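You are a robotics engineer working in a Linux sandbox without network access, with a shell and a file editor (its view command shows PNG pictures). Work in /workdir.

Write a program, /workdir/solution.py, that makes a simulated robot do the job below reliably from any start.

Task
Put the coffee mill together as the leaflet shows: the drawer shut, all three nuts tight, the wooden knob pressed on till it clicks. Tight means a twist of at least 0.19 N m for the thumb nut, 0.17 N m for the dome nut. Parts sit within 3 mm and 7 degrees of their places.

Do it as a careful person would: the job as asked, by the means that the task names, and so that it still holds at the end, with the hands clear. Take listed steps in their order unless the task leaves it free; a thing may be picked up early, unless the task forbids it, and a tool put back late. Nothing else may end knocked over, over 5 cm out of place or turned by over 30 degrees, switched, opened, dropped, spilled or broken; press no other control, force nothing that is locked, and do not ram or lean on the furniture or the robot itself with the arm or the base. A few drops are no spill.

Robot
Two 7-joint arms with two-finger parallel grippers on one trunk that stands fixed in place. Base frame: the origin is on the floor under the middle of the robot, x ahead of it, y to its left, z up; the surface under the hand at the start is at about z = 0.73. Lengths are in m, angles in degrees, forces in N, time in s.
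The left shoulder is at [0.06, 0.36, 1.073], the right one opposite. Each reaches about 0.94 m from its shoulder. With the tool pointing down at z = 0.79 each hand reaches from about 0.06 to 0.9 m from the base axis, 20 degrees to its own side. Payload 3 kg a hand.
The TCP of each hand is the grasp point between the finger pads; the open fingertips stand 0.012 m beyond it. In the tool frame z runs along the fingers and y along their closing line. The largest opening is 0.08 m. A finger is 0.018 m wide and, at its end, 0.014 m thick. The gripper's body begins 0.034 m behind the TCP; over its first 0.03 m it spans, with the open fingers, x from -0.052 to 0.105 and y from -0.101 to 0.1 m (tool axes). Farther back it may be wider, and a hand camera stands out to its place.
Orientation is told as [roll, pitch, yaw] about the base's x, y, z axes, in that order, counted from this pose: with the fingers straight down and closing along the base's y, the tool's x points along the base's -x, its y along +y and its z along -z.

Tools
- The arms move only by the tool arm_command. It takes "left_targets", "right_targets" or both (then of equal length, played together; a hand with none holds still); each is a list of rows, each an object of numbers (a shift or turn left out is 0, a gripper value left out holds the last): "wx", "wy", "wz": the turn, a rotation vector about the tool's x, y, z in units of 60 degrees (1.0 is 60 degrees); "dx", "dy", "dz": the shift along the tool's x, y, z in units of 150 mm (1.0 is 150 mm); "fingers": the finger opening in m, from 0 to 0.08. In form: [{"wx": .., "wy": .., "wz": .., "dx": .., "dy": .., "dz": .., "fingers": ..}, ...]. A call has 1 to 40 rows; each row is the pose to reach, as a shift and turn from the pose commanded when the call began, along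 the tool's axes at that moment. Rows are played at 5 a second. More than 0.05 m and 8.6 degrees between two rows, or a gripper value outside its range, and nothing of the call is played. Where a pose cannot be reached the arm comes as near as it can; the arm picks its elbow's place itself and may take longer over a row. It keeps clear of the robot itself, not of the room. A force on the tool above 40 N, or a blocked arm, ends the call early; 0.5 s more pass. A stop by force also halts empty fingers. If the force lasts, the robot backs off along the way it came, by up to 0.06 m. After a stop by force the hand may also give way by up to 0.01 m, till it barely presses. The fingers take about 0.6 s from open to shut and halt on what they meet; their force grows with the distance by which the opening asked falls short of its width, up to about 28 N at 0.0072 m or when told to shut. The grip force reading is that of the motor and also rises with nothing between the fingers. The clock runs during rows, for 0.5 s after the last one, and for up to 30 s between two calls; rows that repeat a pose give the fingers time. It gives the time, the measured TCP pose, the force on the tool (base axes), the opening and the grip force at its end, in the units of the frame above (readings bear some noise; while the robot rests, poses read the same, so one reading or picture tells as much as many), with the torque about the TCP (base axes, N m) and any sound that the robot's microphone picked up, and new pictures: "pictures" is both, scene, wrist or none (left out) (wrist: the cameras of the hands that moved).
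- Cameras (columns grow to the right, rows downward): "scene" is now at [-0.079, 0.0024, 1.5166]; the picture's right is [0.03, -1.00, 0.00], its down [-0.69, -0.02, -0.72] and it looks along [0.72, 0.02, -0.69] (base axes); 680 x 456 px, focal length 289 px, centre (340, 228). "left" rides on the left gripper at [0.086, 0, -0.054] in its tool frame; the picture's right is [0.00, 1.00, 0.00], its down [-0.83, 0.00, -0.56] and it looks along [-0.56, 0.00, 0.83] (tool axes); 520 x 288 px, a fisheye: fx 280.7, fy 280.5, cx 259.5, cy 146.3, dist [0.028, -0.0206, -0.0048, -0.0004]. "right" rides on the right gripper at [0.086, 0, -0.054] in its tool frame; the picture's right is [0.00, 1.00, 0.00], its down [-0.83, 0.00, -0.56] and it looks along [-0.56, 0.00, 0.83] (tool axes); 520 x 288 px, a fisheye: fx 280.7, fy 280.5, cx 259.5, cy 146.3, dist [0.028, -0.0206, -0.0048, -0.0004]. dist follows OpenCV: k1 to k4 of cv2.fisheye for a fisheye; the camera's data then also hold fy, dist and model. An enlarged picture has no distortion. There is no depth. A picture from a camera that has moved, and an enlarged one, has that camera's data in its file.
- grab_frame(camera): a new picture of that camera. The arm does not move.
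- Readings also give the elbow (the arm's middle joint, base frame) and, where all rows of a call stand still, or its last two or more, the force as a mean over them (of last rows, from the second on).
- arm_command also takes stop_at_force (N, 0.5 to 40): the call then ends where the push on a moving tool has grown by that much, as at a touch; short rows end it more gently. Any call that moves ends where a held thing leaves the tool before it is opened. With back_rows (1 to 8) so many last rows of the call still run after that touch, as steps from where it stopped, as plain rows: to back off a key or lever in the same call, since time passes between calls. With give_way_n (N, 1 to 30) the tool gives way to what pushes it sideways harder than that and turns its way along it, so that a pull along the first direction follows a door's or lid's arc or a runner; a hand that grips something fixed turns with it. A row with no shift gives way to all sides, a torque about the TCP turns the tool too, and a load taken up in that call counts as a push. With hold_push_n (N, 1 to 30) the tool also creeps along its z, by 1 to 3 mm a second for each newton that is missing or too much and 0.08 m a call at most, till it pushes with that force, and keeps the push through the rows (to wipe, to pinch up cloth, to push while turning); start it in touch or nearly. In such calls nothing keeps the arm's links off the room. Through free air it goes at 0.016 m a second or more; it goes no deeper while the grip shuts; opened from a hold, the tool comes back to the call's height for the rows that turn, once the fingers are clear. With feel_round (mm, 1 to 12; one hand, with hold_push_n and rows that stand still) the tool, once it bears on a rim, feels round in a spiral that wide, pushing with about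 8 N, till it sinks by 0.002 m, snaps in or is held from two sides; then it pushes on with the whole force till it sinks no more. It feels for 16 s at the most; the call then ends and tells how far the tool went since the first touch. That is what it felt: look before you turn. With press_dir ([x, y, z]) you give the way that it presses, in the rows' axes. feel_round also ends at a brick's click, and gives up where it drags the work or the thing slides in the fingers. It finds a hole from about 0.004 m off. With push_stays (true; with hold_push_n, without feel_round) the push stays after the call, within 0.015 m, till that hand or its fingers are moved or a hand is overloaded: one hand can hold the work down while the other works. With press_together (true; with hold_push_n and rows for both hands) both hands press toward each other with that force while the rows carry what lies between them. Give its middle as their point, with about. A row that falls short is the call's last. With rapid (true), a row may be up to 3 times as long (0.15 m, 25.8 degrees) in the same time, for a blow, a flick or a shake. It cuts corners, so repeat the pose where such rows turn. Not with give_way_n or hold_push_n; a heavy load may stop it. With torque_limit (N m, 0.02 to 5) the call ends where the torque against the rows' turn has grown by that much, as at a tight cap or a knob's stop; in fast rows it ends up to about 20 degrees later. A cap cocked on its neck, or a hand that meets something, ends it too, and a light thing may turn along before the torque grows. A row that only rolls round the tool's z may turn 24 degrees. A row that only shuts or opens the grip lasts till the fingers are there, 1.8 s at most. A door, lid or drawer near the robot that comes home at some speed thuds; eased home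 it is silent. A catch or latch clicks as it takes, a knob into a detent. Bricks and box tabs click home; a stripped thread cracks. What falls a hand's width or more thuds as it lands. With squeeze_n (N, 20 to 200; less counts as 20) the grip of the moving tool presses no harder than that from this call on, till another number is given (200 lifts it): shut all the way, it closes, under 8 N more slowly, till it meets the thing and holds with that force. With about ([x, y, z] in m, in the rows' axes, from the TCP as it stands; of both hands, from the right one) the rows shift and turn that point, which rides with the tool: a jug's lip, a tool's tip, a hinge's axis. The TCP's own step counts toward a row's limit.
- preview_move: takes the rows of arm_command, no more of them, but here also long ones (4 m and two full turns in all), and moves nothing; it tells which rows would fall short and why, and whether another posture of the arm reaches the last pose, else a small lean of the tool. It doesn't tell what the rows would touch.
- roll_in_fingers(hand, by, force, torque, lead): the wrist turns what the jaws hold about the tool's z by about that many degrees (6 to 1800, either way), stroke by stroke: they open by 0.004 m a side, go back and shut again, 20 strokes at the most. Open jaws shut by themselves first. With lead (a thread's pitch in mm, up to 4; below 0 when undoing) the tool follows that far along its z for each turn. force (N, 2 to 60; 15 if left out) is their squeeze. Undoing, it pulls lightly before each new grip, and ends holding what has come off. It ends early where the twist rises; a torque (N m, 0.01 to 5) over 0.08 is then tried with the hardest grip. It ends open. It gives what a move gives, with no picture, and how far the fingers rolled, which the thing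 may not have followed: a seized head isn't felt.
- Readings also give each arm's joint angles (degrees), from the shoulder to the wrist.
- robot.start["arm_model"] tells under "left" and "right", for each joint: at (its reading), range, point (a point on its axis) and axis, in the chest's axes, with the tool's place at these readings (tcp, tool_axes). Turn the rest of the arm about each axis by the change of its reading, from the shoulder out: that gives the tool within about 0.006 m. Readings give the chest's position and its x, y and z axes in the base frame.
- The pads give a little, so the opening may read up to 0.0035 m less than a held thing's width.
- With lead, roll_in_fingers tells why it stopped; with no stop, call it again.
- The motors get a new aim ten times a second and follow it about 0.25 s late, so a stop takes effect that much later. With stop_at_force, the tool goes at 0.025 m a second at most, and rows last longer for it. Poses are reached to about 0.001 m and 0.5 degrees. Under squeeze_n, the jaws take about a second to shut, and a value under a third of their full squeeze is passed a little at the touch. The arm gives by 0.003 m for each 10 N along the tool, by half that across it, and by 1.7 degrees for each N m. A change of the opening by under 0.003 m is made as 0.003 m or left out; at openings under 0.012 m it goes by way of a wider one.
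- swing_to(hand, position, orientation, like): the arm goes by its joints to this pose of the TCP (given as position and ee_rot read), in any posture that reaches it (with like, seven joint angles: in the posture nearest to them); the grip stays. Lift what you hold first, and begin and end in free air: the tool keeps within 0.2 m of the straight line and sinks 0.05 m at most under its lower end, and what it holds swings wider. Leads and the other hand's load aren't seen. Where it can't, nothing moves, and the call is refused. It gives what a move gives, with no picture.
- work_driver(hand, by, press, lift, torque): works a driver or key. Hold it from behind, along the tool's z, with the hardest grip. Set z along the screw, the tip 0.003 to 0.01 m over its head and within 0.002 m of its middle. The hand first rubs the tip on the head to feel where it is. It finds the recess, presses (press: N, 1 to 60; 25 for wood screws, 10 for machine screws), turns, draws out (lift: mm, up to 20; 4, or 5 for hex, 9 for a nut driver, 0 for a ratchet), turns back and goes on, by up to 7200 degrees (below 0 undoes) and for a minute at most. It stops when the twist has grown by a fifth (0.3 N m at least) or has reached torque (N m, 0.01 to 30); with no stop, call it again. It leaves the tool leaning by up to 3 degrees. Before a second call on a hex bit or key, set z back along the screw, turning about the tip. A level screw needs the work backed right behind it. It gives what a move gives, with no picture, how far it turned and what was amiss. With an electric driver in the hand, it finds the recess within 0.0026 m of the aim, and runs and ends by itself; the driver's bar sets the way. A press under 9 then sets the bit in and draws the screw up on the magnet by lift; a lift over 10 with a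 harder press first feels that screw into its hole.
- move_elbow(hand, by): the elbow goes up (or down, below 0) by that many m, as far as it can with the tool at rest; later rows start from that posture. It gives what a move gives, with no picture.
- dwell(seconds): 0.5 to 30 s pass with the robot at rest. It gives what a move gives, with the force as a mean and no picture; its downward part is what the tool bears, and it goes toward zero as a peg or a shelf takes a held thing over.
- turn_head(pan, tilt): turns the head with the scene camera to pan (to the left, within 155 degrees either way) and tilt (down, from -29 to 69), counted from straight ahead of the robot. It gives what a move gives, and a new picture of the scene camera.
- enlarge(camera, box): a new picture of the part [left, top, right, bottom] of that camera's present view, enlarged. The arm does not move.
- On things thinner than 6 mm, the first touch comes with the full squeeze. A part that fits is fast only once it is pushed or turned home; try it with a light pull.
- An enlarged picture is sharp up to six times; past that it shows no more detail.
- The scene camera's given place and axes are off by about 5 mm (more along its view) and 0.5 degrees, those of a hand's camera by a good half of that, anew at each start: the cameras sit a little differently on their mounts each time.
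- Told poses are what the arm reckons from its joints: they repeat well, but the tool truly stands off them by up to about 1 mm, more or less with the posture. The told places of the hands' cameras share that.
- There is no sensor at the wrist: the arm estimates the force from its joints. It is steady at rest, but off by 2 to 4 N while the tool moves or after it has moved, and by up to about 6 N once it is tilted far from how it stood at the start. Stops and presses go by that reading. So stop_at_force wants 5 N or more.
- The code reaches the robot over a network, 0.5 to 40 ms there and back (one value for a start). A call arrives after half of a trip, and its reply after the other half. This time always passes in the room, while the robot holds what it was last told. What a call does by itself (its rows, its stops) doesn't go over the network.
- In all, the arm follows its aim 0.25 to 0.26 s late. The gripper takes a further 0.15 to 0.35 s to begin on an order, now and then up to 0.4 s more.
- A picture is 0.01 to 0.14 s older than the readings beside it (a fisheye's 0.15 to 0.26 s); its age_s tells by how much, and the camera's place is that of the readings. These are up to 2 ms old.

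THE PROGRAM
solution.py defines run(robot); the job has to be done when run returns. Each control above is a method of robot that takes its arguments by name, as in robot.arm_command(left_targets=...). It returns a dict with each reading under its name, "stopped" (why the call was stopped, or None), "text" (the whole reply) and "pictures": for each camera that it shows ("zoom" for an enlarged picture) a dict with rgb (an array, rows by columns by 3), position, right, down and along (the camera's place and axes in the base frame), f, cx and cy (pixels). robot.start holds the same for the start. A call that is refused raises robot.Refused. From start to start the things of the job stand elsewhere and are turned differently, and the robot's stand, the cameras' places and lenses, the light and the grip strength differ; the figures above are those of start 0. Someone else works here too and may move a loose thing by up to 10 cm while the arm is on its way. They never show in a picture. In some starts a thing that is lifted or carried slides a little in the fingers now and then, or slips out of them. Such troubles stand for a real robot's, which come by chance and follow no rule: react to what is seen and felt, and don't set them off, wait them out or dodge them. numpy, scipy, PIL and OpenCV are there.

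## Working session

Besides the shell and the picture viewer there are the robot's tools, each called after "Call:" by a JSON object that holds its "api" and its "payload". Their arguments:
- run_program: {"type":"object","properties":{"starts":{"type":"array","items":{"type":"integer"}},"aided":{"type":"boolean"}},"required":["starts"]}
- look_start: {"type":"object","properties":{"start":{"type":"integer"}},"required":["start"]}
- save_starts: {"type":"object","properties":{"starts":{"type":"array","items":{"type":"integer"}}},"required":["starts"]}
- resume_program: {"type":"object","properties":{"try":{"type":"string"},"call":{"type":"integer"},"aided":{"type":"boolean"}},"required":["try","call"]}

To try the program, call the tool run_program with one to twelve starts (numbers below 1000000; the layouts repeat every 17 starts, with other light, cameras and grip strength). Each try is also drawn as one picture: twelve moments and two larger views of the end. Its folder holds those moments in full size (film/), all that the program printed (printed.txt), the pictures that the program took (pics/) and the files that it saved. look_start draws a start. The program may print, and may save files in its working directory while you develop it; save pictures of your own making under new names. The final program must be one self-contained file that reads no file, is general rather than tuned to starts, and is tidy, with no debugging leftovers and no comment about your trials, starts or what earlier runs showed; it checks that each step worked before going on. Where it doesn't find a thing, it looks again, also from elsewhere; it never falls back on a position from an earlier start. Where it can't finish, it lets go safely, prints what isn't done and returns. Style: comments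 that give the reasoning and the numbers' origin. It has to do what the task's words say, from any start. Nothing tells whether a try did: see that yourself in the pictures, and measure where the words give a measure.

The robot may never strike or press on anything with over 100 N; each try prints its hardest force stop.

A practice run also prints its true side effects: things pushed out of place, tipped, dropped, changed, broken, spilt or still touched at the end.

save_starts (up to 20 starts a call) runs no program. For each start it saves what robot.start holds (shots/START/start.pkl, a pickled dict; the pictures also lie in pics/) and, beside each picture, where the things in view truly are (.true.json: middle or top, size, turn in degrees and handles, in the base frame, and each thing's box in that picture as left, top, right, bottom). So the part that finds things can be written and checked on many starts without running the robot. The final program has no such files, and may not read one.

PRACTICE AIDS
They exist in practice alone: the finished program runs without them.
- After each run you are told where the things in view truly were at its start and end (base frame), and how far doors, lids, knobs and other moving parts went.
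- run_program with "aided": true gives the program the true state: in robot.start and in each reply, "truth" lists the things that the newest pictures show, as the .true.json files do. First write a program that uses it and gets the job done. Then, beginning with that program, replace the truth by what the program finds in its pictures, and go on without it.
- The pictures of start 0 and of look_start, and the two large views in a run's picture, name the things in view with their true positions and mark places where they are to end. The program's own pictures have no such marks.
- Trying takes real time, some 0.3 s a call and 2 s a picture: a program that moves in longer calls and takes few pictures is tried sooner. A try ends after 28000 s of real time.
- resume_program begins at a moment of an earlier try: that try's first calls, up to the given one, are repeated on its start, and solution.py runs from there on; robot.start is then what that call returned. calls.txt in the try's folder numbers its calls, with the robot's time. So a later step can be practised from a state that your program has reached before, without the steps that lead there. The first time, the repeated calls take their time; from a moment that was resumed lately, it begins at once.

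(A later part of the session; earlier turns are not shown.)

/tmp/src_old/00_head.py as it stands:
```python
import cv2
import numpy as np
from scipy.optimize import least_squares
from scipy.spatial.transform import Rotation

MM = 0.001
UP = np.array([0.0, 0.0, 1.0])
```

Call:
{"api": "resume_program", "payload": {"try": "020_start0", "call": 216, "aided": true}}

```text
start 0: the program ran to its end; ended at 660 s after 142 calls; force stops 0; side effects: none; picture: runs/024_start0/film.png
truly, at the start (base frame, m): mill case middle [0.783, -0.041, 0.78], turned -117.0 degrees; mill drawer middle [0.632, 0.194, 0.753], turned -83.0 degrees; ring burr middle [0.616, -0.068, 0.742], turned -84.0 degrees; cone burr middle [0.604, -0.199, 0.787], turned -89.0 degrees; copper hopper middle [0.818, 0.169, 0.753], turned -71.0 degrees; brass bush middle [0.634, -0.135, 0.736], turned -117.0 degrees; setting ring middle [0.693, -0.293, 0.734], turned -83.0 degrees; steel collar middle [0.605, -0.297, 0.735], turned -72.0 degrees; crank middle [0.747, -0.256, 0.743], turned -93.0 degrees; thumb nut middle [0.596, 0.309, 0.741], turned -80.0 degrees; thumb nut middle [0.763, 0.297, 0.741], turned -89.0 degrees; dome nut middle [0.779, -0.36, 0.741], turned -83.0 degrees; wooden knob middle [0.927, -0.17, 0.75], turned -80.0 degrees
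truly, at the end (base frame, m): mill case middle [0.651, 0.07, 0.78], turned -91.0 degrees; mill drawer middle [0.63, 0.07, 0.763], turned -91.0 degrees; cone burr middle [0.651, 0.07, 0.85], turned -91.0 degrees; copper hopper middle [0.651, 0.071, 0.838], turned -46.0 degrees; brass bush middle [0.585, -0.16, 0.736], turned -116.0 degrees; setting ring middle [0.693, -0.293, 0.734], turned -83.0 degrees; steel collar middle [0.605, -0.297, 0.735], turned -72.0 degrees; crank middle [0.747, -0.256, 0.743], turned -93.0 degrees; thumb nut middle [0.602, 0.121, 0.831], turned -74.0 degrees; thumb nut middle [0.7, 0.019, 0.831], turned 81.0 degrees; dome nut middle [0.779, -0.36, 0.741], turned -83.0 degrees; wooden knob middle [0.927, -0.17, 0.75], turned -80.0 degrees; black lead middle [0.656, 0.534, 0.732]; black plug middle [0.778, 0.486, 0.736], turned -90.0 degrees; leaflet middle [1.073, -0.073, 0.863], turned -90.0 degrees
as asked; the commanded pose now lies on the row's line, as far along as the tool got
0.007154101726371431
on stud r t526 (698.60,19.40,847.20 r[-0.1, 0.8, 179.4]) F[-0.1, 0.6, 2.2] T[0.26, -0.04, 0.33] gap 0.0238 28.5 stopped in row 4 (right hand): the force on the tool changed by as much as was asked; the commanded pose now lies on the row's line, as far along as the tool got
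k4 t540 yaw 180 z 0.8466 gap 0.0308 (181.0, 0.825, [0.699, 0.019]) case -1.0 cone -1.0 crank -3.0 
k12 t567 yaw 180 z 0.8448 gap 0.0308 (179.0, 0.823, [0.7, 0.019]) case -1.0 cone -1.0 crank -3.0 
k20 t594 yaw 180 z 0.8424 gap 0.0308 (180.0, 0.821, [0.7, 0.019]) case -1.0 cone -1.0 crank -3.0 
k21 t599 yaw 90 z 0.8423 gap 0.0238 (90.0, 0.821, [0.7, 0.019]) case -1.0 cone -1.0 crank -3.0 
k22 t607 yaw 89 z 0.8423 gap 0.0238 (0.0, 0.82, [0.7, 0.019]) case -1.0 cone -1.0 crank -3.0 
k23 t616 yaw 89 z 0.8419 gap 0.0236 (269.0, 0.82, [0.7, 0.019]) case -1.0 cone -1.0 crank -3.0 
k24 t622 yaw 90 z 0.842 gap 0.0236 (179.0, 0.82, [0.7, 0.019]) case -1.0 cone -1.0 crank -3.0 
k25 t629 yaw 135 z 0.8423 gap 0.0236 (176.0, 0.82, [0.7, 0.019]) case -1.0 cone -1.0 crank -3.0 stopped in row 6 (right hand): the torqu
slip t638 yaw 180 z 0.8417 gap 0.0311 (172.0, 0.82, [0.7, 0.019]) case -1.0 cone -1.0 crank -3.0 
roll t652 yaw 159 z 0.8423 gap 0.0379 (171.0, 0.82, [0.7, 0.019]) case -1.0 cone -1.0 crank -3.0 the twist at the wrist rose to the torqu
   | fingers rolled: 15.0 | strokes: 2 | stopped: the twist at the wrist rose to the torque asked for
  fit[9] thumb (700.64,18.93,820.42 r[0.0, 0.0, -0.77]) d[1.41, -0.09, 1.43] sup[0.87]
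   in case frame (51.41,-50.08,91.43 r[0.0, 0.0, 0.0])
== state nuts call 353 t 653.0
  fit[10] bush (634.50,-136.03,729.96 r[0.0, 0.0, -27.0]) d[0.5, -1.03, -0.04] sup[0.0, 0.02]

         ~^^
  File "solution.py", line 1241, in <lambda>
    attempt(lambda:(part3(J),part4(J)))
                             ~~~~~^^^
  File "solution.py", line 1232, in part4
    fetch(J,R,p); spindle(J,R,30)
    ~~~~~^^^^^^^
  File "solution.py", line 1135, in fetch
    J.fetch(p,[h]); say(h,'took '+p.name)
    ~~~~~~~^^^^^^^
  File "solution.py", line 1008, in fetch
    self.take(part, grip)
    ~~~~~~~~~^^^^^^^^^^^^
  File "solution.py", line 974, in take
    self.measure(hand, part, stations, hold.opening)
    ~~~~~~~~~~~~^^^^^^^^^^^^^^^^^^^^^^^^^^^^^^^^^^^^
  File "solution.py", line 936, in measure
    raise Astray(part)
<run_path>.Astray: the brass bush was not where it should be
```

```bash
cd /workdir; head -c 7000 runs/024_start0/printed.txt | cut -c1-200
```

```text
k4 t338 yaw 0 z 0.8486 gap 0.0306 (26.0, 0.825, [0.601, 0.12]) case 0.0 cone 0.0 crank -3.0 
k12 t365 yaw 0 z 0.8467 gap 0.0306 (26.0, 0.823, [0.6, 0.121]) case -1.0 cone -1.0 crank -3.0 
k20 t392 yaw 0 z 0.8448 gap 0.0304 (22.0, 0.821, [0.6, 0.12]) case -1.0 cone -1.0 crank -3.0 
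k21 t397 yaw -90 z 0.8445 gap 0.0235 (-68.0, 0.821, [0.6, 0.121]) case -1.0 cone -1.0 crank -3.0 
k22 t403 yaw -90 z 0.8444 gap 0.0235 (202.0, 0.82, [0.601, 0.121]) case -1.0 cone -1.0 crank -3.0 
k23 t410 yaw -90 z 0.844 gap 0.0235 (111.0, 0.82, [0.601, 0.12]) case -1.0 cone -1.0 crank -3.0 
k24 t418 yaw -90 z 0.8437 gap 0.0236 (24.0, 0.82, [0.601, 0.12]) case -1.0 cone -1.0 crank -3.0 
k25 t424 yaw -13 z 0.8439 gap 0.0236 (18.0, 0.82, [0.601, 0.12]) case -1.0 cone -1.0 crank -3.0 stopped in row 3 (left hand): the torque
slip t433 yaw 0 z 0.8434 gap 0.0309 (16.0, 0.82, [0.601, 0.12]) case -1.0 cone -1.0 crank -3.0 
roll t447 yaw -13 z 0.844 gap 0.0377 (16.0, 0.82, [0.601, 0.12]) case -1.0 cone -1.0 crank -3.0 the twist at the wrist rose to the torqu
   | fingers rolled: 27.0 | strokes: 2 | stopped: the twist at the wrist rose to the torque asked for
  fit[1] thumb (600.61,120.38,819.38 r[0.0, 0.0, -0.64]) d[-1.75, -0.12, 0.82] sup[0.93]
   in case frame (-51.75,49.86,90.82 r[0.0, 0.0, 0.0])
  fit[2] thumb (762.92,297.22,729.25 r[0.0, 0.0, 1.0]) d[-0.08, 0.22, -0.75] sup[0.92, 0.91]
  fit[3] thumb (761.78,297.46,730.03 r[0.0, 0.0, 1.0]) d[-1.14, 0.24, 0.79] sup[0.94]
  load[4] thumb nut (0.30,0.04,-22.35 r[0.06, -0.13, 21.0]) seen d [-0.05, -0.29, 0.14] [-0.46, -0.25, -0.0] [0.93, 0.97, 0.94]  gap 0.0236
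  elbow right [0.33, -0.19, 1.13] -> [0.33, -0.19, 1.13] 0.8s
  fit[5] thumb (570.57,220.33,729.63 r[0.0, 0.0, -38.9]) d[0.02, 0.0, -0.37] sup[0.94, 0.95]
  elbow right [0.33, -0.18, 1.13] -> [0.33, -0.18, 1.13] 1.1s
  fit[6] thumb (569.77,220.43,730.33 r[0.0, 0.0, -38.9]) d[-0.8, 0.11, 0.69] sup[0.96]
took thumb nut r t504 (571.10,220.40,766.10 r[-0.6, 0.1, -41.3]) F[-0.1, 0.1, -2.2] T[0.05, 0.06, -0.04] gap 0.0236 28.1 
  elbow right [0.32, -0.19, 1.16] -> [0.3, -0.17, 1.19] 1.3s
  elbow right [0.35, -0.29, 1.2] -> [0.33, -0.25, 1.22] 1.4s
  fit[7] case (649.91,69.70,728.99 r[0.0, 0.0, -0.77]) d[-1.9, -0.25, 0.43] sup[0.85, 0.9]
  elbow right [0.35, -0.28, 1.2] -> [0.31, -0.22, 1.23] 1.8s
  load[8] thumb nut (-0.23,0.24,-21.57 r[0.6, -0.12, 2.3]) seen d [0.16, -0.41, 0.51] [-0.34, -1.15, -0.0] [0.94, 0.92, 0.88] SLID gap 0.0236
  STOP r t526 (698.60,19.40,847.20 r[-0.1, 0.8, 179.4]) F[-0.1, 0.6, 2.2] T[0.26, -0.04, 0.33] gap 0.0238 28.5 stopped in row 4 (right hand): the force on the tool changed by as much as was asked; the
0.007154101726371431
on stud r t526 (698.60,19.40,847.20 r[-0.1, 0.8, 179.4]) F[-0.1, 0.6, 2.2] T[0.26, -0.04, 0.33] gap 0.0238 28.5 stopped in row 4 (right hand): the force on the tool changed by as much as was asked; th
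k4 t540 yaw 180 z 0.8466 gap 0.0308 (181.0, 0.825, [0.699, 0.019]) case -1.0 cone -1.0 crank -3.0 
k12 t567 yaw 180 z 0.8448 gap 0.0308 (179.0, 0.823, [0.7, 0.019]) case -1.0 cone -1.0 crank -3.0 
k20 t594 yaw 180 z 0.8424 gap 0.0308 (180.0, 0.821, [0.7, 0.019]) case -1.0 cone -1.0 crank -3.0 
k21 t599 yaw 90 z 0.8423 gap 0.0238 (90.0, 0.821, [0.7, 0.019]) case -1.0 cone -1.0 crank -3.0 
k22 t607 yaw 89 z 0.8423 gap 0.0238 (0.0, 0.82, [0.7, 0.019]) case -1.0 cone -1.0 crank -3.0 
k23 t616 yaw 89 z 0.8419 gap 0.0236 (269.0, 0.82, [0.7, 0.019]) case -1.0 cone -1.0 crank -3.0 
k24 t622 yaw 90 z 0.842 gap 0.0236 (179.0, 0.82, [0.7, 0.019]) case -1.0 cone -1.0 crank -3.0 
k25 t629 yaw 135 z 0.8423 gap 0.0236 (176.0, 0.82, [0.7, 0.019]) case -1.0 cone -1.0 crank -3.0 stopped in row 6 (right hand): the torqu
slip t638 yaw 180 z 0.8417 gap 0.0311 (172.0, 0.82, [0.7, 0.019]) case -1.0 cone -1.0 crank -3.0 
roll t652 yaw 159 z 0.8423 gap 0.0379 (171.0, 0.82, [0.7, 0.019]) case -1.0 cone -1.0 crank -3.0 the twist at the wrist rose to the torqu
   | fingers rolled: 15.0 | strokes: 2 | stopped: the twist at the wrist rose to the torque asked for
  fit[9] thumb (700.64,18.93,820.42 r[0.0, 0.0, -0.77]) d[1.41, -0.09, 1.43] sup[0.87]
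   in case frame (51.41,-50.08,91.43 r[0.0, 0.0, 0.0])
== state nuts call 353 t 653.0
  fit[10] bush (634.50,-136.03,729.96 r[0.0, 0.0, -27.0]) d[0.5, -1.03, -0.04] sup[0.0, 0.02]

         ~^^
  File "solution.py", line 1241, in <lambda>
    attempt(lambda:(part3(J),part4(J)))
                             ~~~~~^^^
  File "solution.py", line 1232, in part4
    fetch(J,R,p); spindle(J,R,30)
    ~~~~~^^^^^^^
  File "solution.py", line 1135, in fetch
    J.fetch(p,[h]); say(h,'took '+p.name)
    ~~~~~~~^^^^^^^
  File "solution.py", line 1008, in fetch
    self.take(part, grip)
    ~~~~~~~~~^^^^^^^^^^^^
  File "solution.py", line 974, in take
    self.measure(hand, part, stations, hold.opening)
    ~~~~~~~~~~~~^^^^^^^^^^^^^^^^^^^^^^^^^^^^^^^^^^^^
  File "solution.py", line 936, in measure
    raise Astray(part)
<run_path>.Astray: the brass bush was not where it should be
```

```bash
cd /workdir; ls; ls src dev runs; wc -l src/* dev/*.py; cat src/00_head.py src/10_geom.py src/20_parts.py
```

```text
__pycache__
dev
pics
runs
shots
solution.py
src
start0
dev:
M15.pkl
common.py
dbg.py
dims.py
e1.py
e2.py
e3.py
e4.py
e5.py
joint.py
lib0.py
m1.py
m10.py
m2.py
m3.py
m4.py
m5.py
m6.py
m7.py
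m8.py
m9.py
mL.npy
mL2.npy
mR.npy
mk.sh
off.py
sheet.py
x1.py
x10.py
x11.py
x12.py
x13.py
x2.py
x3.py
x4.py
x5.py
x6.py
x7.py
x8.py
x9.py

runs:
002_start0
003_start0
004_start0
005_start0
006_start0
007_start15
008_start15
009_start15
010_start0
011_start0
012_start0
013_start0
014_start0
015_start0
016_start0
017_start0
018_start0
019_start0
020_start0
021_start0
022_start0
023_start0
024_start0

src:
00_head.py
10_geom.py
20_parts.py
30_view.py
40_fit.py
50_hand.py
60_bench.py
70_handling.py
     6 src/00_head.py
   229 src/10_geom.py
    75 src/20_parts.py
   104 src/30_view.py
    59 src/40_fit.py
   202 src/50_hand.py
   197 src/60_bench.py
   165 src/70_handling.py
     6 dev/common.py
    96 dev/dbg.py
    69 dev/dims.py
    15 dev/e1.py
    24 dev/e2.py
    23 dev/e3.py
    50 dev/e4.py
    17 dev/e5.py
    56 dev/joint.py
    83 dev/lib0.py
     6 dev/m1.py
    17 dev/m10.py
    16 dev/m2.py
    12 dev/m3.py
    25 dev/m4.py
    20 dev/m5.py
    16 dev/m6.py
    16 dev/m7.py
    28 dev/m8.py
    26 dev/m9.py
    11 dev/off.py
    15 dev/sheet.py
    32 dev/x1.py
    30 dev/x10.py
    27 dev/x11.py
    24 dev/x12.py
    50 dev/x13.py
    17 dev/x2.py
    65 dev/x3.py
    34 dev/x4.py
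    41 dev/x5.py
    37 dev/x6.py
    58 dev/x7.py
    22 dev/x8.py
     3 dev/x9.py
  2124 total
import cv2
import numpy as np
from scipy.spatial.transform import Rotation

MM = 0.001
UP = np.array([0.0, 0.0, 1.0])


# ------------------------------------------------------------------ geometry

def turn(vector):
    """Rotation matrix of a rotation vector in degrees."""
    return Rotation.from_rotvec(np.asarray(vector, float), degrees=True).as_matrix()


def yawed(angle):
    return turn(UP * angle)


def turn_vector(matrix):
    return Rotation.from_matrix(matrix).as_rotvec(degrees=True)


def wrap(angle, period=360.0):
    return (angle + period / 2) % period - period / 2


def unit(vector):
    return vector / np.maximum(np.linalg.norm(vector, axis=-1, keepdims=True), 1e-12)


def heading(vector):
    return np.degrees(np.arctan2(vector[1], vector[0]))


def flat(vector):
    """Length of a vector as seen from above."""
    return float(np.hypot(vector[0], vector[1]))


def grid(*axes):
    """Every combination of the values along the axes, a row each."""
    return np.stack(np.meshgrid(*axes, indexing="ij"), axis=-1).reshape(-1, len(axes))


class Pose:
    """A frame: its origin p and its axes R (columns), in the frame it is given in."""

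    def __init__(self, p=(0, 0, 0), R=None):
        self.p = np.array(p, float)
        self.R = np.eye(3) if R is None else np.array(R, float)

    def __matmul__(self, other):
        return Pose(self.at(other.p), self.R @ other.R)

    def at(self, points):
        return np.asarray(points, float) @ self.R.T + self.p

    def local(self, points):
        return (np.asarray(points, float) - self.p) @ self.R

    def inverse(self):
        return Pose(-self.R.T @ self.p, self.R.T)

    def shifted(self, shift):
        return Pose(self.p + shift, self.R)

    def raised(self, height):
        return self.shifted(UP * height)

    def nudged(self, change):
        """Shifted by change[:3] and turned about its origin by change[3:] degrees."""
        return Pose(self.p + change[:3], turn(change[3:]) @ self.R)

    def swung(self, vector, pivot):
        """Turned about the point pivot."""
        R = turn(vector)
        return Pose(pivot + R @ (self.p - pivot), R @ self.R)

    @property
    def yaw(self):
        return heading(self.R[:, 0])

    @property
    def tilt(self):
        return float(np.degrees(np.arccos(np.clip(self.R[2, 2], -1, 1))))


def upright(p, yaw=0.0):
    return Pose(p, yawed(yaw))


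# -------------------------------------------------------------- solid models
# A part is a list of simple bodies, added or cut away in turn, in mm. They give
# the edges that a camera should see and tell which of them are hidden.

SKIN = 0.2  # mm; a ray that only grazes a body is not hidden by it


class Round:
    """A turned body: rows of (z, radius), from the bottom up.

    rims: the rows that show as sharp circles (all if None).
    """

    def __init__(self, rows, at=(0, 0), rims=None, cut=False, frame=None, outline=True):
        self.z, self.r = np.array(rows, float).T
        self.rims = range(len(rows)) if rims is None else rims
        self.cut, self.outline = cut, outline and not cut
        self.frame = frame or Pose([at[0], at[1], 0])

    def inside(self, points):
        x, y, z = self.frame.local(points).T
        skin = -SKIN if self.cut else SKIN
        within = (z > self.z[0] + skin) & (z < self.z[-1] - skin)
        return within & (np.hypot(x, y) < np.interp(z, self.z, self.r) - skin)

    def edges(self, eye, spacing):
        eye = self.frame.local(eye)
        points, tangents = [np.zeros((0, 3))], [np.zeros((0, 3))]
        # Outward normals (radial, upward) of the foot, the flanks and the top.
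        faces = np.vstack([(0, -1), np.c_[np.diff(self.z), -np.diff(self.r)], (0, 1)])
        for k in range(len(self.z)) if self.outline else self.rims:
            count = 2 * int(max(4, np.pi * round(self.r[k]) / spacing))
            a = np.arange(count) * 2 * np.pi / count
            if k not in self.rims:  # a soft bend shows only where one of its faces is turned away
                sight = np.c_[eye[0] * np.cos(a) + eye[1] * np.sin(a) - self.r[k], 0 * a + eye[2] - self.z[k]]
                a = a[(sight @ faces[k]) * (sight @ faces[k + 1]) < 0]
            points.append(np.c_[self.r[k] * np.cos(a), self.r[k] * np.sin(a), 0 * a + self.z[k]])
            tangents.append(np.c_[-np.sin(a), np.cos(a), 0 * a])
        for k in range(len(self.z) - 1 if self.outline else 0):
            dz, dr = self.z[k + 1] - self.z[k], self.r[k + 1] - self.r[k]
            if dz < 0.05:
                continue
            count = int(max(1, round(np.hypot(dz, dr)) / spacing))
            s = (np.arange(count) + 0.5) / count
            z, r = self.z[k] + s * dz, self.r[k] + s * dr
            # The outline is where the surface normal is square to the line of sight.
            cosine = (r + dr / dz * (eye[2] - z)) / max(flat(eye), 1e-6)
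            z, r, off = (v[abs(cosine) < 1] for v in (z, r, np.arccos(np.clip(cosine, -1, 1))))
            for a in np.radians(heading(eye)) + off, np.radians(heading(eye)) - off:
                points.append(np.c_[r * np.cos(a), r * np.sin(a), z])
                normal = np.c_[np.cos(a), np.sin(a), np.full(len(a), -dr / dz)]
                tangents.append(unit(np.cross(normal, eye - points[-1])))
        return self.frame.at(np.vstack(points)), np.vstack(tangents) @ self.frame.R.T


class Prism:
    """A convex polygon (anticlockwise) drawn up from z0 to z1.

    show: its sharp edges - b(ottom), t(op), u(pright); sides: which sides have them.
    """

    def __init__(self, corners, z0, z1, show="btu", sides=None, cut=False):
        self.corners = np.array(corners, float)
        self.steps = np.roll(self.corners, -1, axis=0) - self.corners
        self.z0, self.z1, self.show, self.cut = z0, z1, show, cut
        self.sides = range(len(corners)) if sides is None else sides

    def inside(self, points):
        skin = -SKIN if self.cut else SKIN
        outward = unit(np.c_[self.steps[:, 1], -self.steps[:, 0]])
        beyond = points[:, :2] @ outward.T - np.sum(self.corners * outward, axis=1)
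        return (beyond < -skin).all(axis=1) & (points[:, 2] > self.z0 + skin) & (points[:, 2] < self.z1 - skin)

    def edges(self, eye, spacing):
        lines = []
        for k in self.sides:
            corner, step = self.corners[k], self.steps[k]
            lines += [((*corner, z), (*step, 0)) for key, z in (("b", self.z0), ("t", self.z1)) if key in self.show]
            lines += [((*corner, self.z0), (0, 0, self.z1 - self.z0))] * ("u" in self.show)
        points, tangents = [np.zeros((0, 3))], [np.zeros((0, 3))]
        for start, step in np.array(lines, float):
            count = int(max(2, round(np.linalg.norm(step)) / spacing))
            points.append(start + np.outer((np.arange(count) + 0.5) / count, step))
            tangents.append(np.tile(unit(step), (count, 1)))
        return np.vstack(points), np.vstack(tangents)


def box(x0, x1, y0, y1, z0, z1, **options):
    return Prism([(x0, y0), (x1, y0), (x1, y1), (x0, y1)], z0, z1, **options)


def slab(half, z0, z1, **options):
    return box(-half, half, -half, half, z0, z1, **options)


def bore(radius, z0, z1, **options):
    return Round([(z0, radius), (z1, radius)], cut=True, **options)


class Shape:
    """spacing: mm between the edge points that stand for it."""

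    def __init__(self, spacing, *bodies):
        self.spacing, self.bodies = spacing, bodies
        corners = self.edges(np.array([1.0, 0.0, 0.0]))[0]
        self.low, self.high = corners.min(axis=0), corners.max(axis=0)
        self.middle = (self.low + self.high) / 2
        self.radius = float(np.linalg.norm(corners - self.middle, axis=1).max())
        self.girth = float(np.linalg.norm(corners[:, :2], axis=1).max())  # about its z axis
        self.round = self.girth < 1.1 * min(*self.high[:2], *-self.low[:2])
        self.hull = corners[::max(1, len(corners) // 150)]

    def distance(self, points):
        """From the points to the box or cylinder round the shape; below 0 inside it."""
        beyond = np.maximum(self.low - points, points - self.high)
        if self.round:
            beyond = np.stack([np.linalg.norm(points[..., :2], axis=-1) - self.girth, beyond[..., 2]], axis=-1)
        return np.linalg.norm(np.maximum(beyond, 0), axis=-1) + np.minimum(beyond.max(axis=-1), 0)

    def edges(self, eye, thin=1.0):
        found = [body.edges(eye / MM, self.spacing * thin) for body in self.bodies]
        return np.vstack([f[0] for f in found]) * MM, np.vstack([f[1] for f in found])

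    def inside(self, points):
        solid = np.zeros(len(points), bool)
        for body in self.bodies:
            solid = solid & ~body.inside(points / MM) if body.cut else solid | body.inside(points / MM)
        return solid

    def hides(self, points, eye):
        """Which of the points the shape hides from the eye (all in its own frame)."""
        rays = eye - points
        # The stretch of each ray that lies in the box round the shape, probed at 60 places.
        with np.errstate(divide="ignore", invalid="ignore"):
            ends = (np.array([self.low - MM, self.high + MM])[:, None] - points) / rays
        first = np.maximum(ends.min(axis=0).max(axis=1), 0.6 * MM / np.linalg.norm(rays, axis=1))
        last = np.minimum(ends.max(axis=0).min(axis=1), 1)
        hidden = first < last
        if hidden.any():
            along = np.linspace(first[hidden], last[hidden], 60).T
            probes = points[hidden, None] + along[..., None] * rays[hidden, None]
            hidden[hidden] = self.inside(probes.reshape(-1, 3)).reshape(along.shape).any(axis=1)
        return hidden


# ------------------------------------------------------------------ the parts
# Sizes in mm, measured in enlarged pictures. Each frame has its origin in the middle
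# of the part's foot, z up, as the part stands on the table and later in the mill.

STUDS = {"near": (-50.0, 50.0), "far": (50.0, -50.0)}  # the case's x runs from front to back
STUD = [(85, 3), (100, 3), (101, 2)]
CRANK_THROW = 92.4
EAR = 70.7  # half the studs' diagonal

CASE = Shape(
    3.0,
    slab(73.5, 0.6, 7, show="b"),
    slab(64.8, 10, 76.5, show="u"),
    slab(69, 76.5, 84.7, show="bt"),
    box(-64.8, 57, -55, 55, 10, 54, cut=True, show="tu", sides=[0, 3]),
    bore(21.9, 76.5, 85.1, rims=[1]),
    *(Round(STUD, at, rims=[2]) for at in STUDS.values()))

# The drawer's origin is behind its front panel, x pointing into the case.
DRAWER = Shape(
    2.5,
    box(0, 114.1, -54.35, 54.35, 0, 38, sides=[0, 1, 2]),
    box(-7.9, 0, -58.8, 58.8, 0, 45.5),
    box(0, 109.1, -49.35, 49.35, 4, 38, cut=True, show="t", sides=[0, 1, 2]),
    Round([(0, 4.7), (9, 4.7), (9, 8.6), (16.6, 8.6)], rims=[], frame=Pose([-7.9, 0, 23.4], turn([0, -90, 0]))))

RING_BURR = Shape(1.5, Round([(0, 21), (16, 21), (16, 26.85), (24, 26.85)], rims=[0, 3]), bore(17.8, 0, 24, rims=[1]))

CONE_BURR = Shape(
    1.0,
    Round([(0, 15.2), (4, 15.2), (25.5, 8), (25.5, 5), (95, 5), (96, 4.1)], rims=[0, 2]),
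    slab(3.1, 96, 103.3, show="tu"),
    Round([(103.3, 2.5), (113, 2.5), (114, 1.5)], rims=[2]))

# The hopper's x runs along the bridge, its y along the ears.
HOPPER = Shape(
    1.5,
    Round([(0, 34), (9, 34), (9, 24.7), (20, 32.6), (24, 33.8), (42, 39.1)], rims=[0, 1, 5]),
    Round([(12, 20), (42, 36.45)], cut=True, rims=[1]),
    box(-10.9, 10.9, -EAR, EAR, 0, 4.9, show="bt", sides=[1, 3]),
    *(Round([(0, 10.9), (4.9, 10.9)], (0, y), rims=[]) for y in (-EAR, EAR)),
    *(bore(3.5, 0, 4.9, at=(0, y), rims=[1]) for y in (-EAR, EAR)),
    Prism([(-38.4, -6), (-3, -15.2), (3, -15.2), (38.4, -6), (38.4, 6), (3, 15.2), (-3, 15.2), (-38.4, 6)],
          42, 47, show="t"),
    bore(8.05, 42, 47, rims=[1]))

THUMB_NUT = Shape(0.8, Round([(0, 6.6), (12.4, 6.6), (12.4, 12.1), (21.7, 12.1)], rims=[0, 2, 3]))
BUSH = Shape(0.8, Round([(0, 7.25), (5, 7.25), (5, 11), (13, 11)], rims=[0, 2, 3]), bore(5.27, 0, 13, rims=[1]))
SETTING_RING = Shape(1.0, Round([(0, 17.1), (8, 17.1)]), bore(5.27, 0, 8, rims=[1]))
COLLAR = Shape(0.7, Round([(0, 9), (10, 9)]), bore(5.27, 0, 10, rims=[1]))

# The crank's origin is under its square hole, the pin toward -y.
CRANK = Shape(
    1.2,
    Round([(0, 10.4), (8.3, 10.4)], rims=[]),
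    Prism([(-9.3, -5.5), (-5.7, -97), (-2.9, -100.7), (2.9, -100.7), (5.7, -97), (9.3, -5.5)],
          0, 8.3, show="bt", sides=range(5)),
    slab(3.43, 0, 8.3, cut=True, show="t"),
    Round([(8.3, 3.9), (25, 3.9), (26.3, 2.8)], (0, -CRANK_THROW), rims=[2]))

DOME_NUT = Shape(0.8, Round([(0, 8), (7.8, 8), (7.8, 12.3), (17.6, 12.3), (21.5, 7.1), (23, 2)], rims=[0, 2, 3]))
KNOB = Shape(1.0, Round([(0.3, 8.75), (8, 8.75), (12, 9.5), (17, 11.4), (22, 13.3), (27, 14.2), (32, 13.8),
                         (36, 12.3), (39, 9), (40, 4)], rims=[0]))

TURNED = (RING_BURR, THUMB_NUT, BUSH, SETTING_RING, COLLAR, DOME_NUT, KNOB)  # the same from all sides


def gripper_shape(gap):
    """Palm and fingers in the hand's frame, a little oversize: they only serve to mask what they hide."""
    half = gap / 2 / MM - 0.5
    fingers = [box(-11, 11, *sorted((side * half, side * (half + thick))), low, high)
               for side in (1, -1) for thick, low, high in ((16, -13, 8), (28, 8, 34))]
    return Shape(8.0, box(-20, 20, -101, 101, 33, 60), *fingers)
```

```bash
cd /workdir; cat src/30_view.py src/40_fit.py
```

```text
# ------------------------------------------------------------------ pictures

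def told_camera(picture):
    u, _, v = np.linalg.svd(np.column_stack([picture[key] for key in ("right", "down", "along")]))
    return Pose(picture["position"], u @ v)


class View:
    """An enlarged (so undistorted) picture with its camera's pose.

    screens: (shape, pose) of things that may stand in front of what is sought.
    """

    def __init__(self, picture, camera, screens=()):
        self.rgb, self.camera = picture["rgb"], camera
        self.f, self.centre = picture["f"], np.array([picture["cx"], picture["cy"]])
        self.screens = list(screens)
        # Logarithms make edges as strong in shade as in light. Steel mirrors the table
        # and differs from it more in hue than in brightness, so hue counts double.
        r, g, b = cv2.split(np.log(self.rgb.astype(np.float32) + 12))
        self.tones = cv2.merge([(r + g + b) / 3, 2 * (r - g), 1.2 * (b - g)])
        self.smoothed, self.maps = {}, {}

    def project(self, points):
        seen = self.camera.local(points)
        return self.centre + self.f * seen[..., :2] / seen[..., 2:] - 0.5

    def ground(self, pixels, z):
        """Where the rays through these pixels meet the level z."""
        rays = (np.asarray(pixels, float) + 0.5 - self.centre) / self.f
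        rays = np.concatenate([rays, np.ones_like(rays[..., :1])], axis=-1) @ self.camera.R.T
        return self.camera.p + rays * ((z - self.camera.p[2]) / rays[..., 2:])

    def scale(self, point):
        """Pixels to the metre at a point."""
        return self.f / self.camera.local(point)[2]

    def holds(self, pixels, border=3):
        return np.all((pixels > border) & (pixels < np.array(self.rgb.shape[1::-1]) - 1 - border), axis=-1)

    def sample(self, pixels, blur):
        blur = max(1.0, round(blur * 2) / 2)
        if blur not in self.smoothed:
            self.smoothed[blur] = cv2.GaussianBlur(self.tones, (0, 0), blur)
        return cv2.remap(self.smoothed[blur], pixels.astype(np.float32), None, cv2.INTER_LINEAR,
                         borderMode=cv2.BORDER_REPLICATE)

    def outline(self, shape, pose, thin=1.0):
        """The shape's edges that show here: points in its frame, their pixels and normals."""
        eye = pose.local(self.camera.p)
        points, tangents = shape.edges(eye, thin)
        shown = self.holds(self.project(pose.at(points)))
        shown[shown] = ~shape.hides(points[shown], eye)
        for other, place in self.screens:
            if other is not shape:
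                shown[shown] = ~other.hides(place.local(pose.at(points[shown])), place.local(self.camera.p))
        points, tangents = points[shown], tangents[shown]
        pixels = self.project(pose.at(points))
        way = unit(self.project(pose.at(points + 0.1 * MM * tangents)) - pixels)
        return points, pixels, np.c_[-way[:, 1], way[:, 0]]

    def find_edges(self, pixels, normals, reach, blur):
        """The likeliest edge along each normal: its offset in pixels and its strength."""
        steps = np.arange(-np.ceil(reach) - 2, np.ceil(reach) + 3)
        lines = pixels[:, None] + steps[:, None] * normals[:, None]
        aside = 1.5 * blur * np.c_[normals[:, 1], -normals[:, 0]][:, None]
        profile = sum(self.sample(lines + k * aside, blur) for k in (-1, 0, 1)) / 3
        slope = np.linalg.norm(profile[:, 2:] - profile[:, :-2], axis=2) * blur
        left, mid, right = slope[:, :-2], slope[:, 1:-1], slope[:, 2:]
        steps = steps[2:-2]
        merit = np.sqrt(mid) * (mid >= left) * (mid > right) * np.exp(-(steps / reach) ** 2)
        rows, best = np.arange(len(pixels)), merit.argmax(axis=1)
        left, mid, right = left[rows, best], mid[rows, best], right[rows, best]
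        between = 0.5 * (right - left) / np.maximum(2 * mid - left - right, 1e-6)
        return steps[best] + np.clip(between, -0.5, 0.5), mid * (merit[rows, best] > 0)

    def edge_maps(self, slack):
        """For 8 directions of its normal: how surely (0 to 1) an edge runs within `slack` pixels."""
        slack = int(max(1, round(slack)))
        if slack not in self.maps:
            blur = 1 + slack / 4
            smooth = cv2.GaussianBlur(self.tones, (0, 0), blur)
            dx, dy = (cv2.Sobel(smooth, cv2.CV_32F, k, 1 - k, scale=blur / 4) for k in (1, 0))
            slopes = [np.linalg.norm(dx * float(np.cos(a)) + dy * float(np.sin(a)), axis=2)
                      for a in np.arange(8) * np.pi / 8]
            disc = cv2.getStructuringElement(cv2.MORPH_ELLIPSE, (2 * slack + 1,) * 2)
            # An edge is steep across and level along; 0.08 is that of steel on the table.
            maps = [np.clip((slopes[k] - 1.5 * slopes[k - 4]) / 0.08, 0, 1) for k in range(8)]
            self.maps[slack] = np.stack([cv2.dilate(np.sqrt(m), disc) for m in maps])
        return self.maps[slack]

    def match(self, shape, pose, shifts, slack):
        """How well the shape's outline lies on edges (0 to 1), for each of these shifts of it."""
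        points, _, normals = self.outline(shape, pose, thin=max(1.0, shape.radius / MM / shape.spacing / 12))
        if len(points) < 12:
            return np.zeros(len(shifts))
        maps = self.edge_maps(slack * self.scale(pose.at(shape.middle)))
        ways = np.round(np.arctan2(normals[:, 1], normals[:, 0]) * 8 / np.pi).astype(int) % 8
        pixels = np.round(self.project(pose.at(points) + shifts[:, None])).astype(int)
        seen = self.holds(pixels, 0)
        pixels[~seen] = 0
        return (maps[ways, pixels[..., 1], pixels[..., 0]] * seen).mean(axis=1)


# ------------------------------------------------------------- fitting models

class Fit:
    """pose: where the shape is; support: in each view, the share of its edges found there."""

    def __init__(self, pose, support, mount):
        self.pose, self.support, self.mount = pose, support, mount


def fit_shape(views, shape, pose, spread, reach, mount_spread=(0,) * 6):
    """Moves a shape till its edges lie on those of the pictures.

    spread: how far the pose may be off (x, y, z in mm, three turns in degrees; 0 holds it).
    reach: mm within which edges are first sought; it narrows to 0.4 mm.
    mount_spread: the same for the camera on its mount, which is then fitted too.
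    """
    spread = np.r_[spread, mount_spread].astype(float)
    cameras = [view.camera for view in views]
    moved, mount, support = np.zeros(12), Pose(), [0.0] * len(views)
    rounds = int(np.ceil(np.log(max(reach, 0.4) / 0.4) / np.log(1.5)))
    for reach in [reach, *np.geomspace(reach, 0.4, rounds + 1)]:
        slopes, gaps, weights, owners = [], [], [], []
        for k, view in enumerate(views):
            view.camera = cameras[k] @ mount
            points, pixels, normals = view.outline(shape, pose)
            if len(points) < 8:
                continue
            points = pose.at(points)
            seen = view.camera.local(points)
            scale = view.f / seen[:, 2] * MM
            fine = scale.mean()
            offset, strength = view.find_edges(pixels, normals, max(reach * fine, 2.5), max(reach * fine / 6, 1))
            # How far each edge point goes along its normal for each mm or degree of change.
            pull = np.c_[normals, -np.sum(normals * seen[:, :2], axis=1) / seen[:, 2]]
            push = pull @ view.camera.R.T
            slopes.append(np.c_[push, np.radians(np.cross((points - pose.p) / MM, push)),
                                -pull, -np.radians(np.cross(seen / MM, pull))])
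            gaps.append(offset / scale)
            # Grain makes edges up to 0.015 strong. A picture counts as 30 points good to a pixel.
            weights.append(np.clip((strength - 0.015) / 0.08, 0, 1) * min(1, 30 / len(points)) * min(fine, 16) ** 2)
            owners.append(np.c_[np.full(len(points), k), strength, np.maximum(0.3, 1.5 / scale)])
        if not slopes:
            break
        slopes, gaps, weights = np.vstack(slopes) * spread, np.concatenate(gaps), np.concatenate(weights)
        step = np.zeros(12)
        for _ in range(8):
            trust = weights / (1 + ((slopes @ step - gaps) / max(0.12, reach / 4)) ** 2)
            step = np.linalg.solve(slopes.T @ (slopes * trust[:, None]) + np.eye(12), slopes.T @ (trust * gaps) - moved)
        moved += step
        change = step * spread * np.tile([MM, MM, MM, 1, 1, 1], 2)
        pose, mount = pose.nudged(change[:6]), mount @ Pose().nudged(change[6:])
        owner, strength, near = np.vstack(owners).T
        found = (abs(slopes @ step - gaps) < near) & (strength > 0.025)
        support = [float(found[owner == k].mean()) if (owner == k).any() else 0.0 for k in range(len(views))]
    for view, camera in zip(views, cameras):
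        view.camera = camera
    return Fit(pose, support, mount)
```

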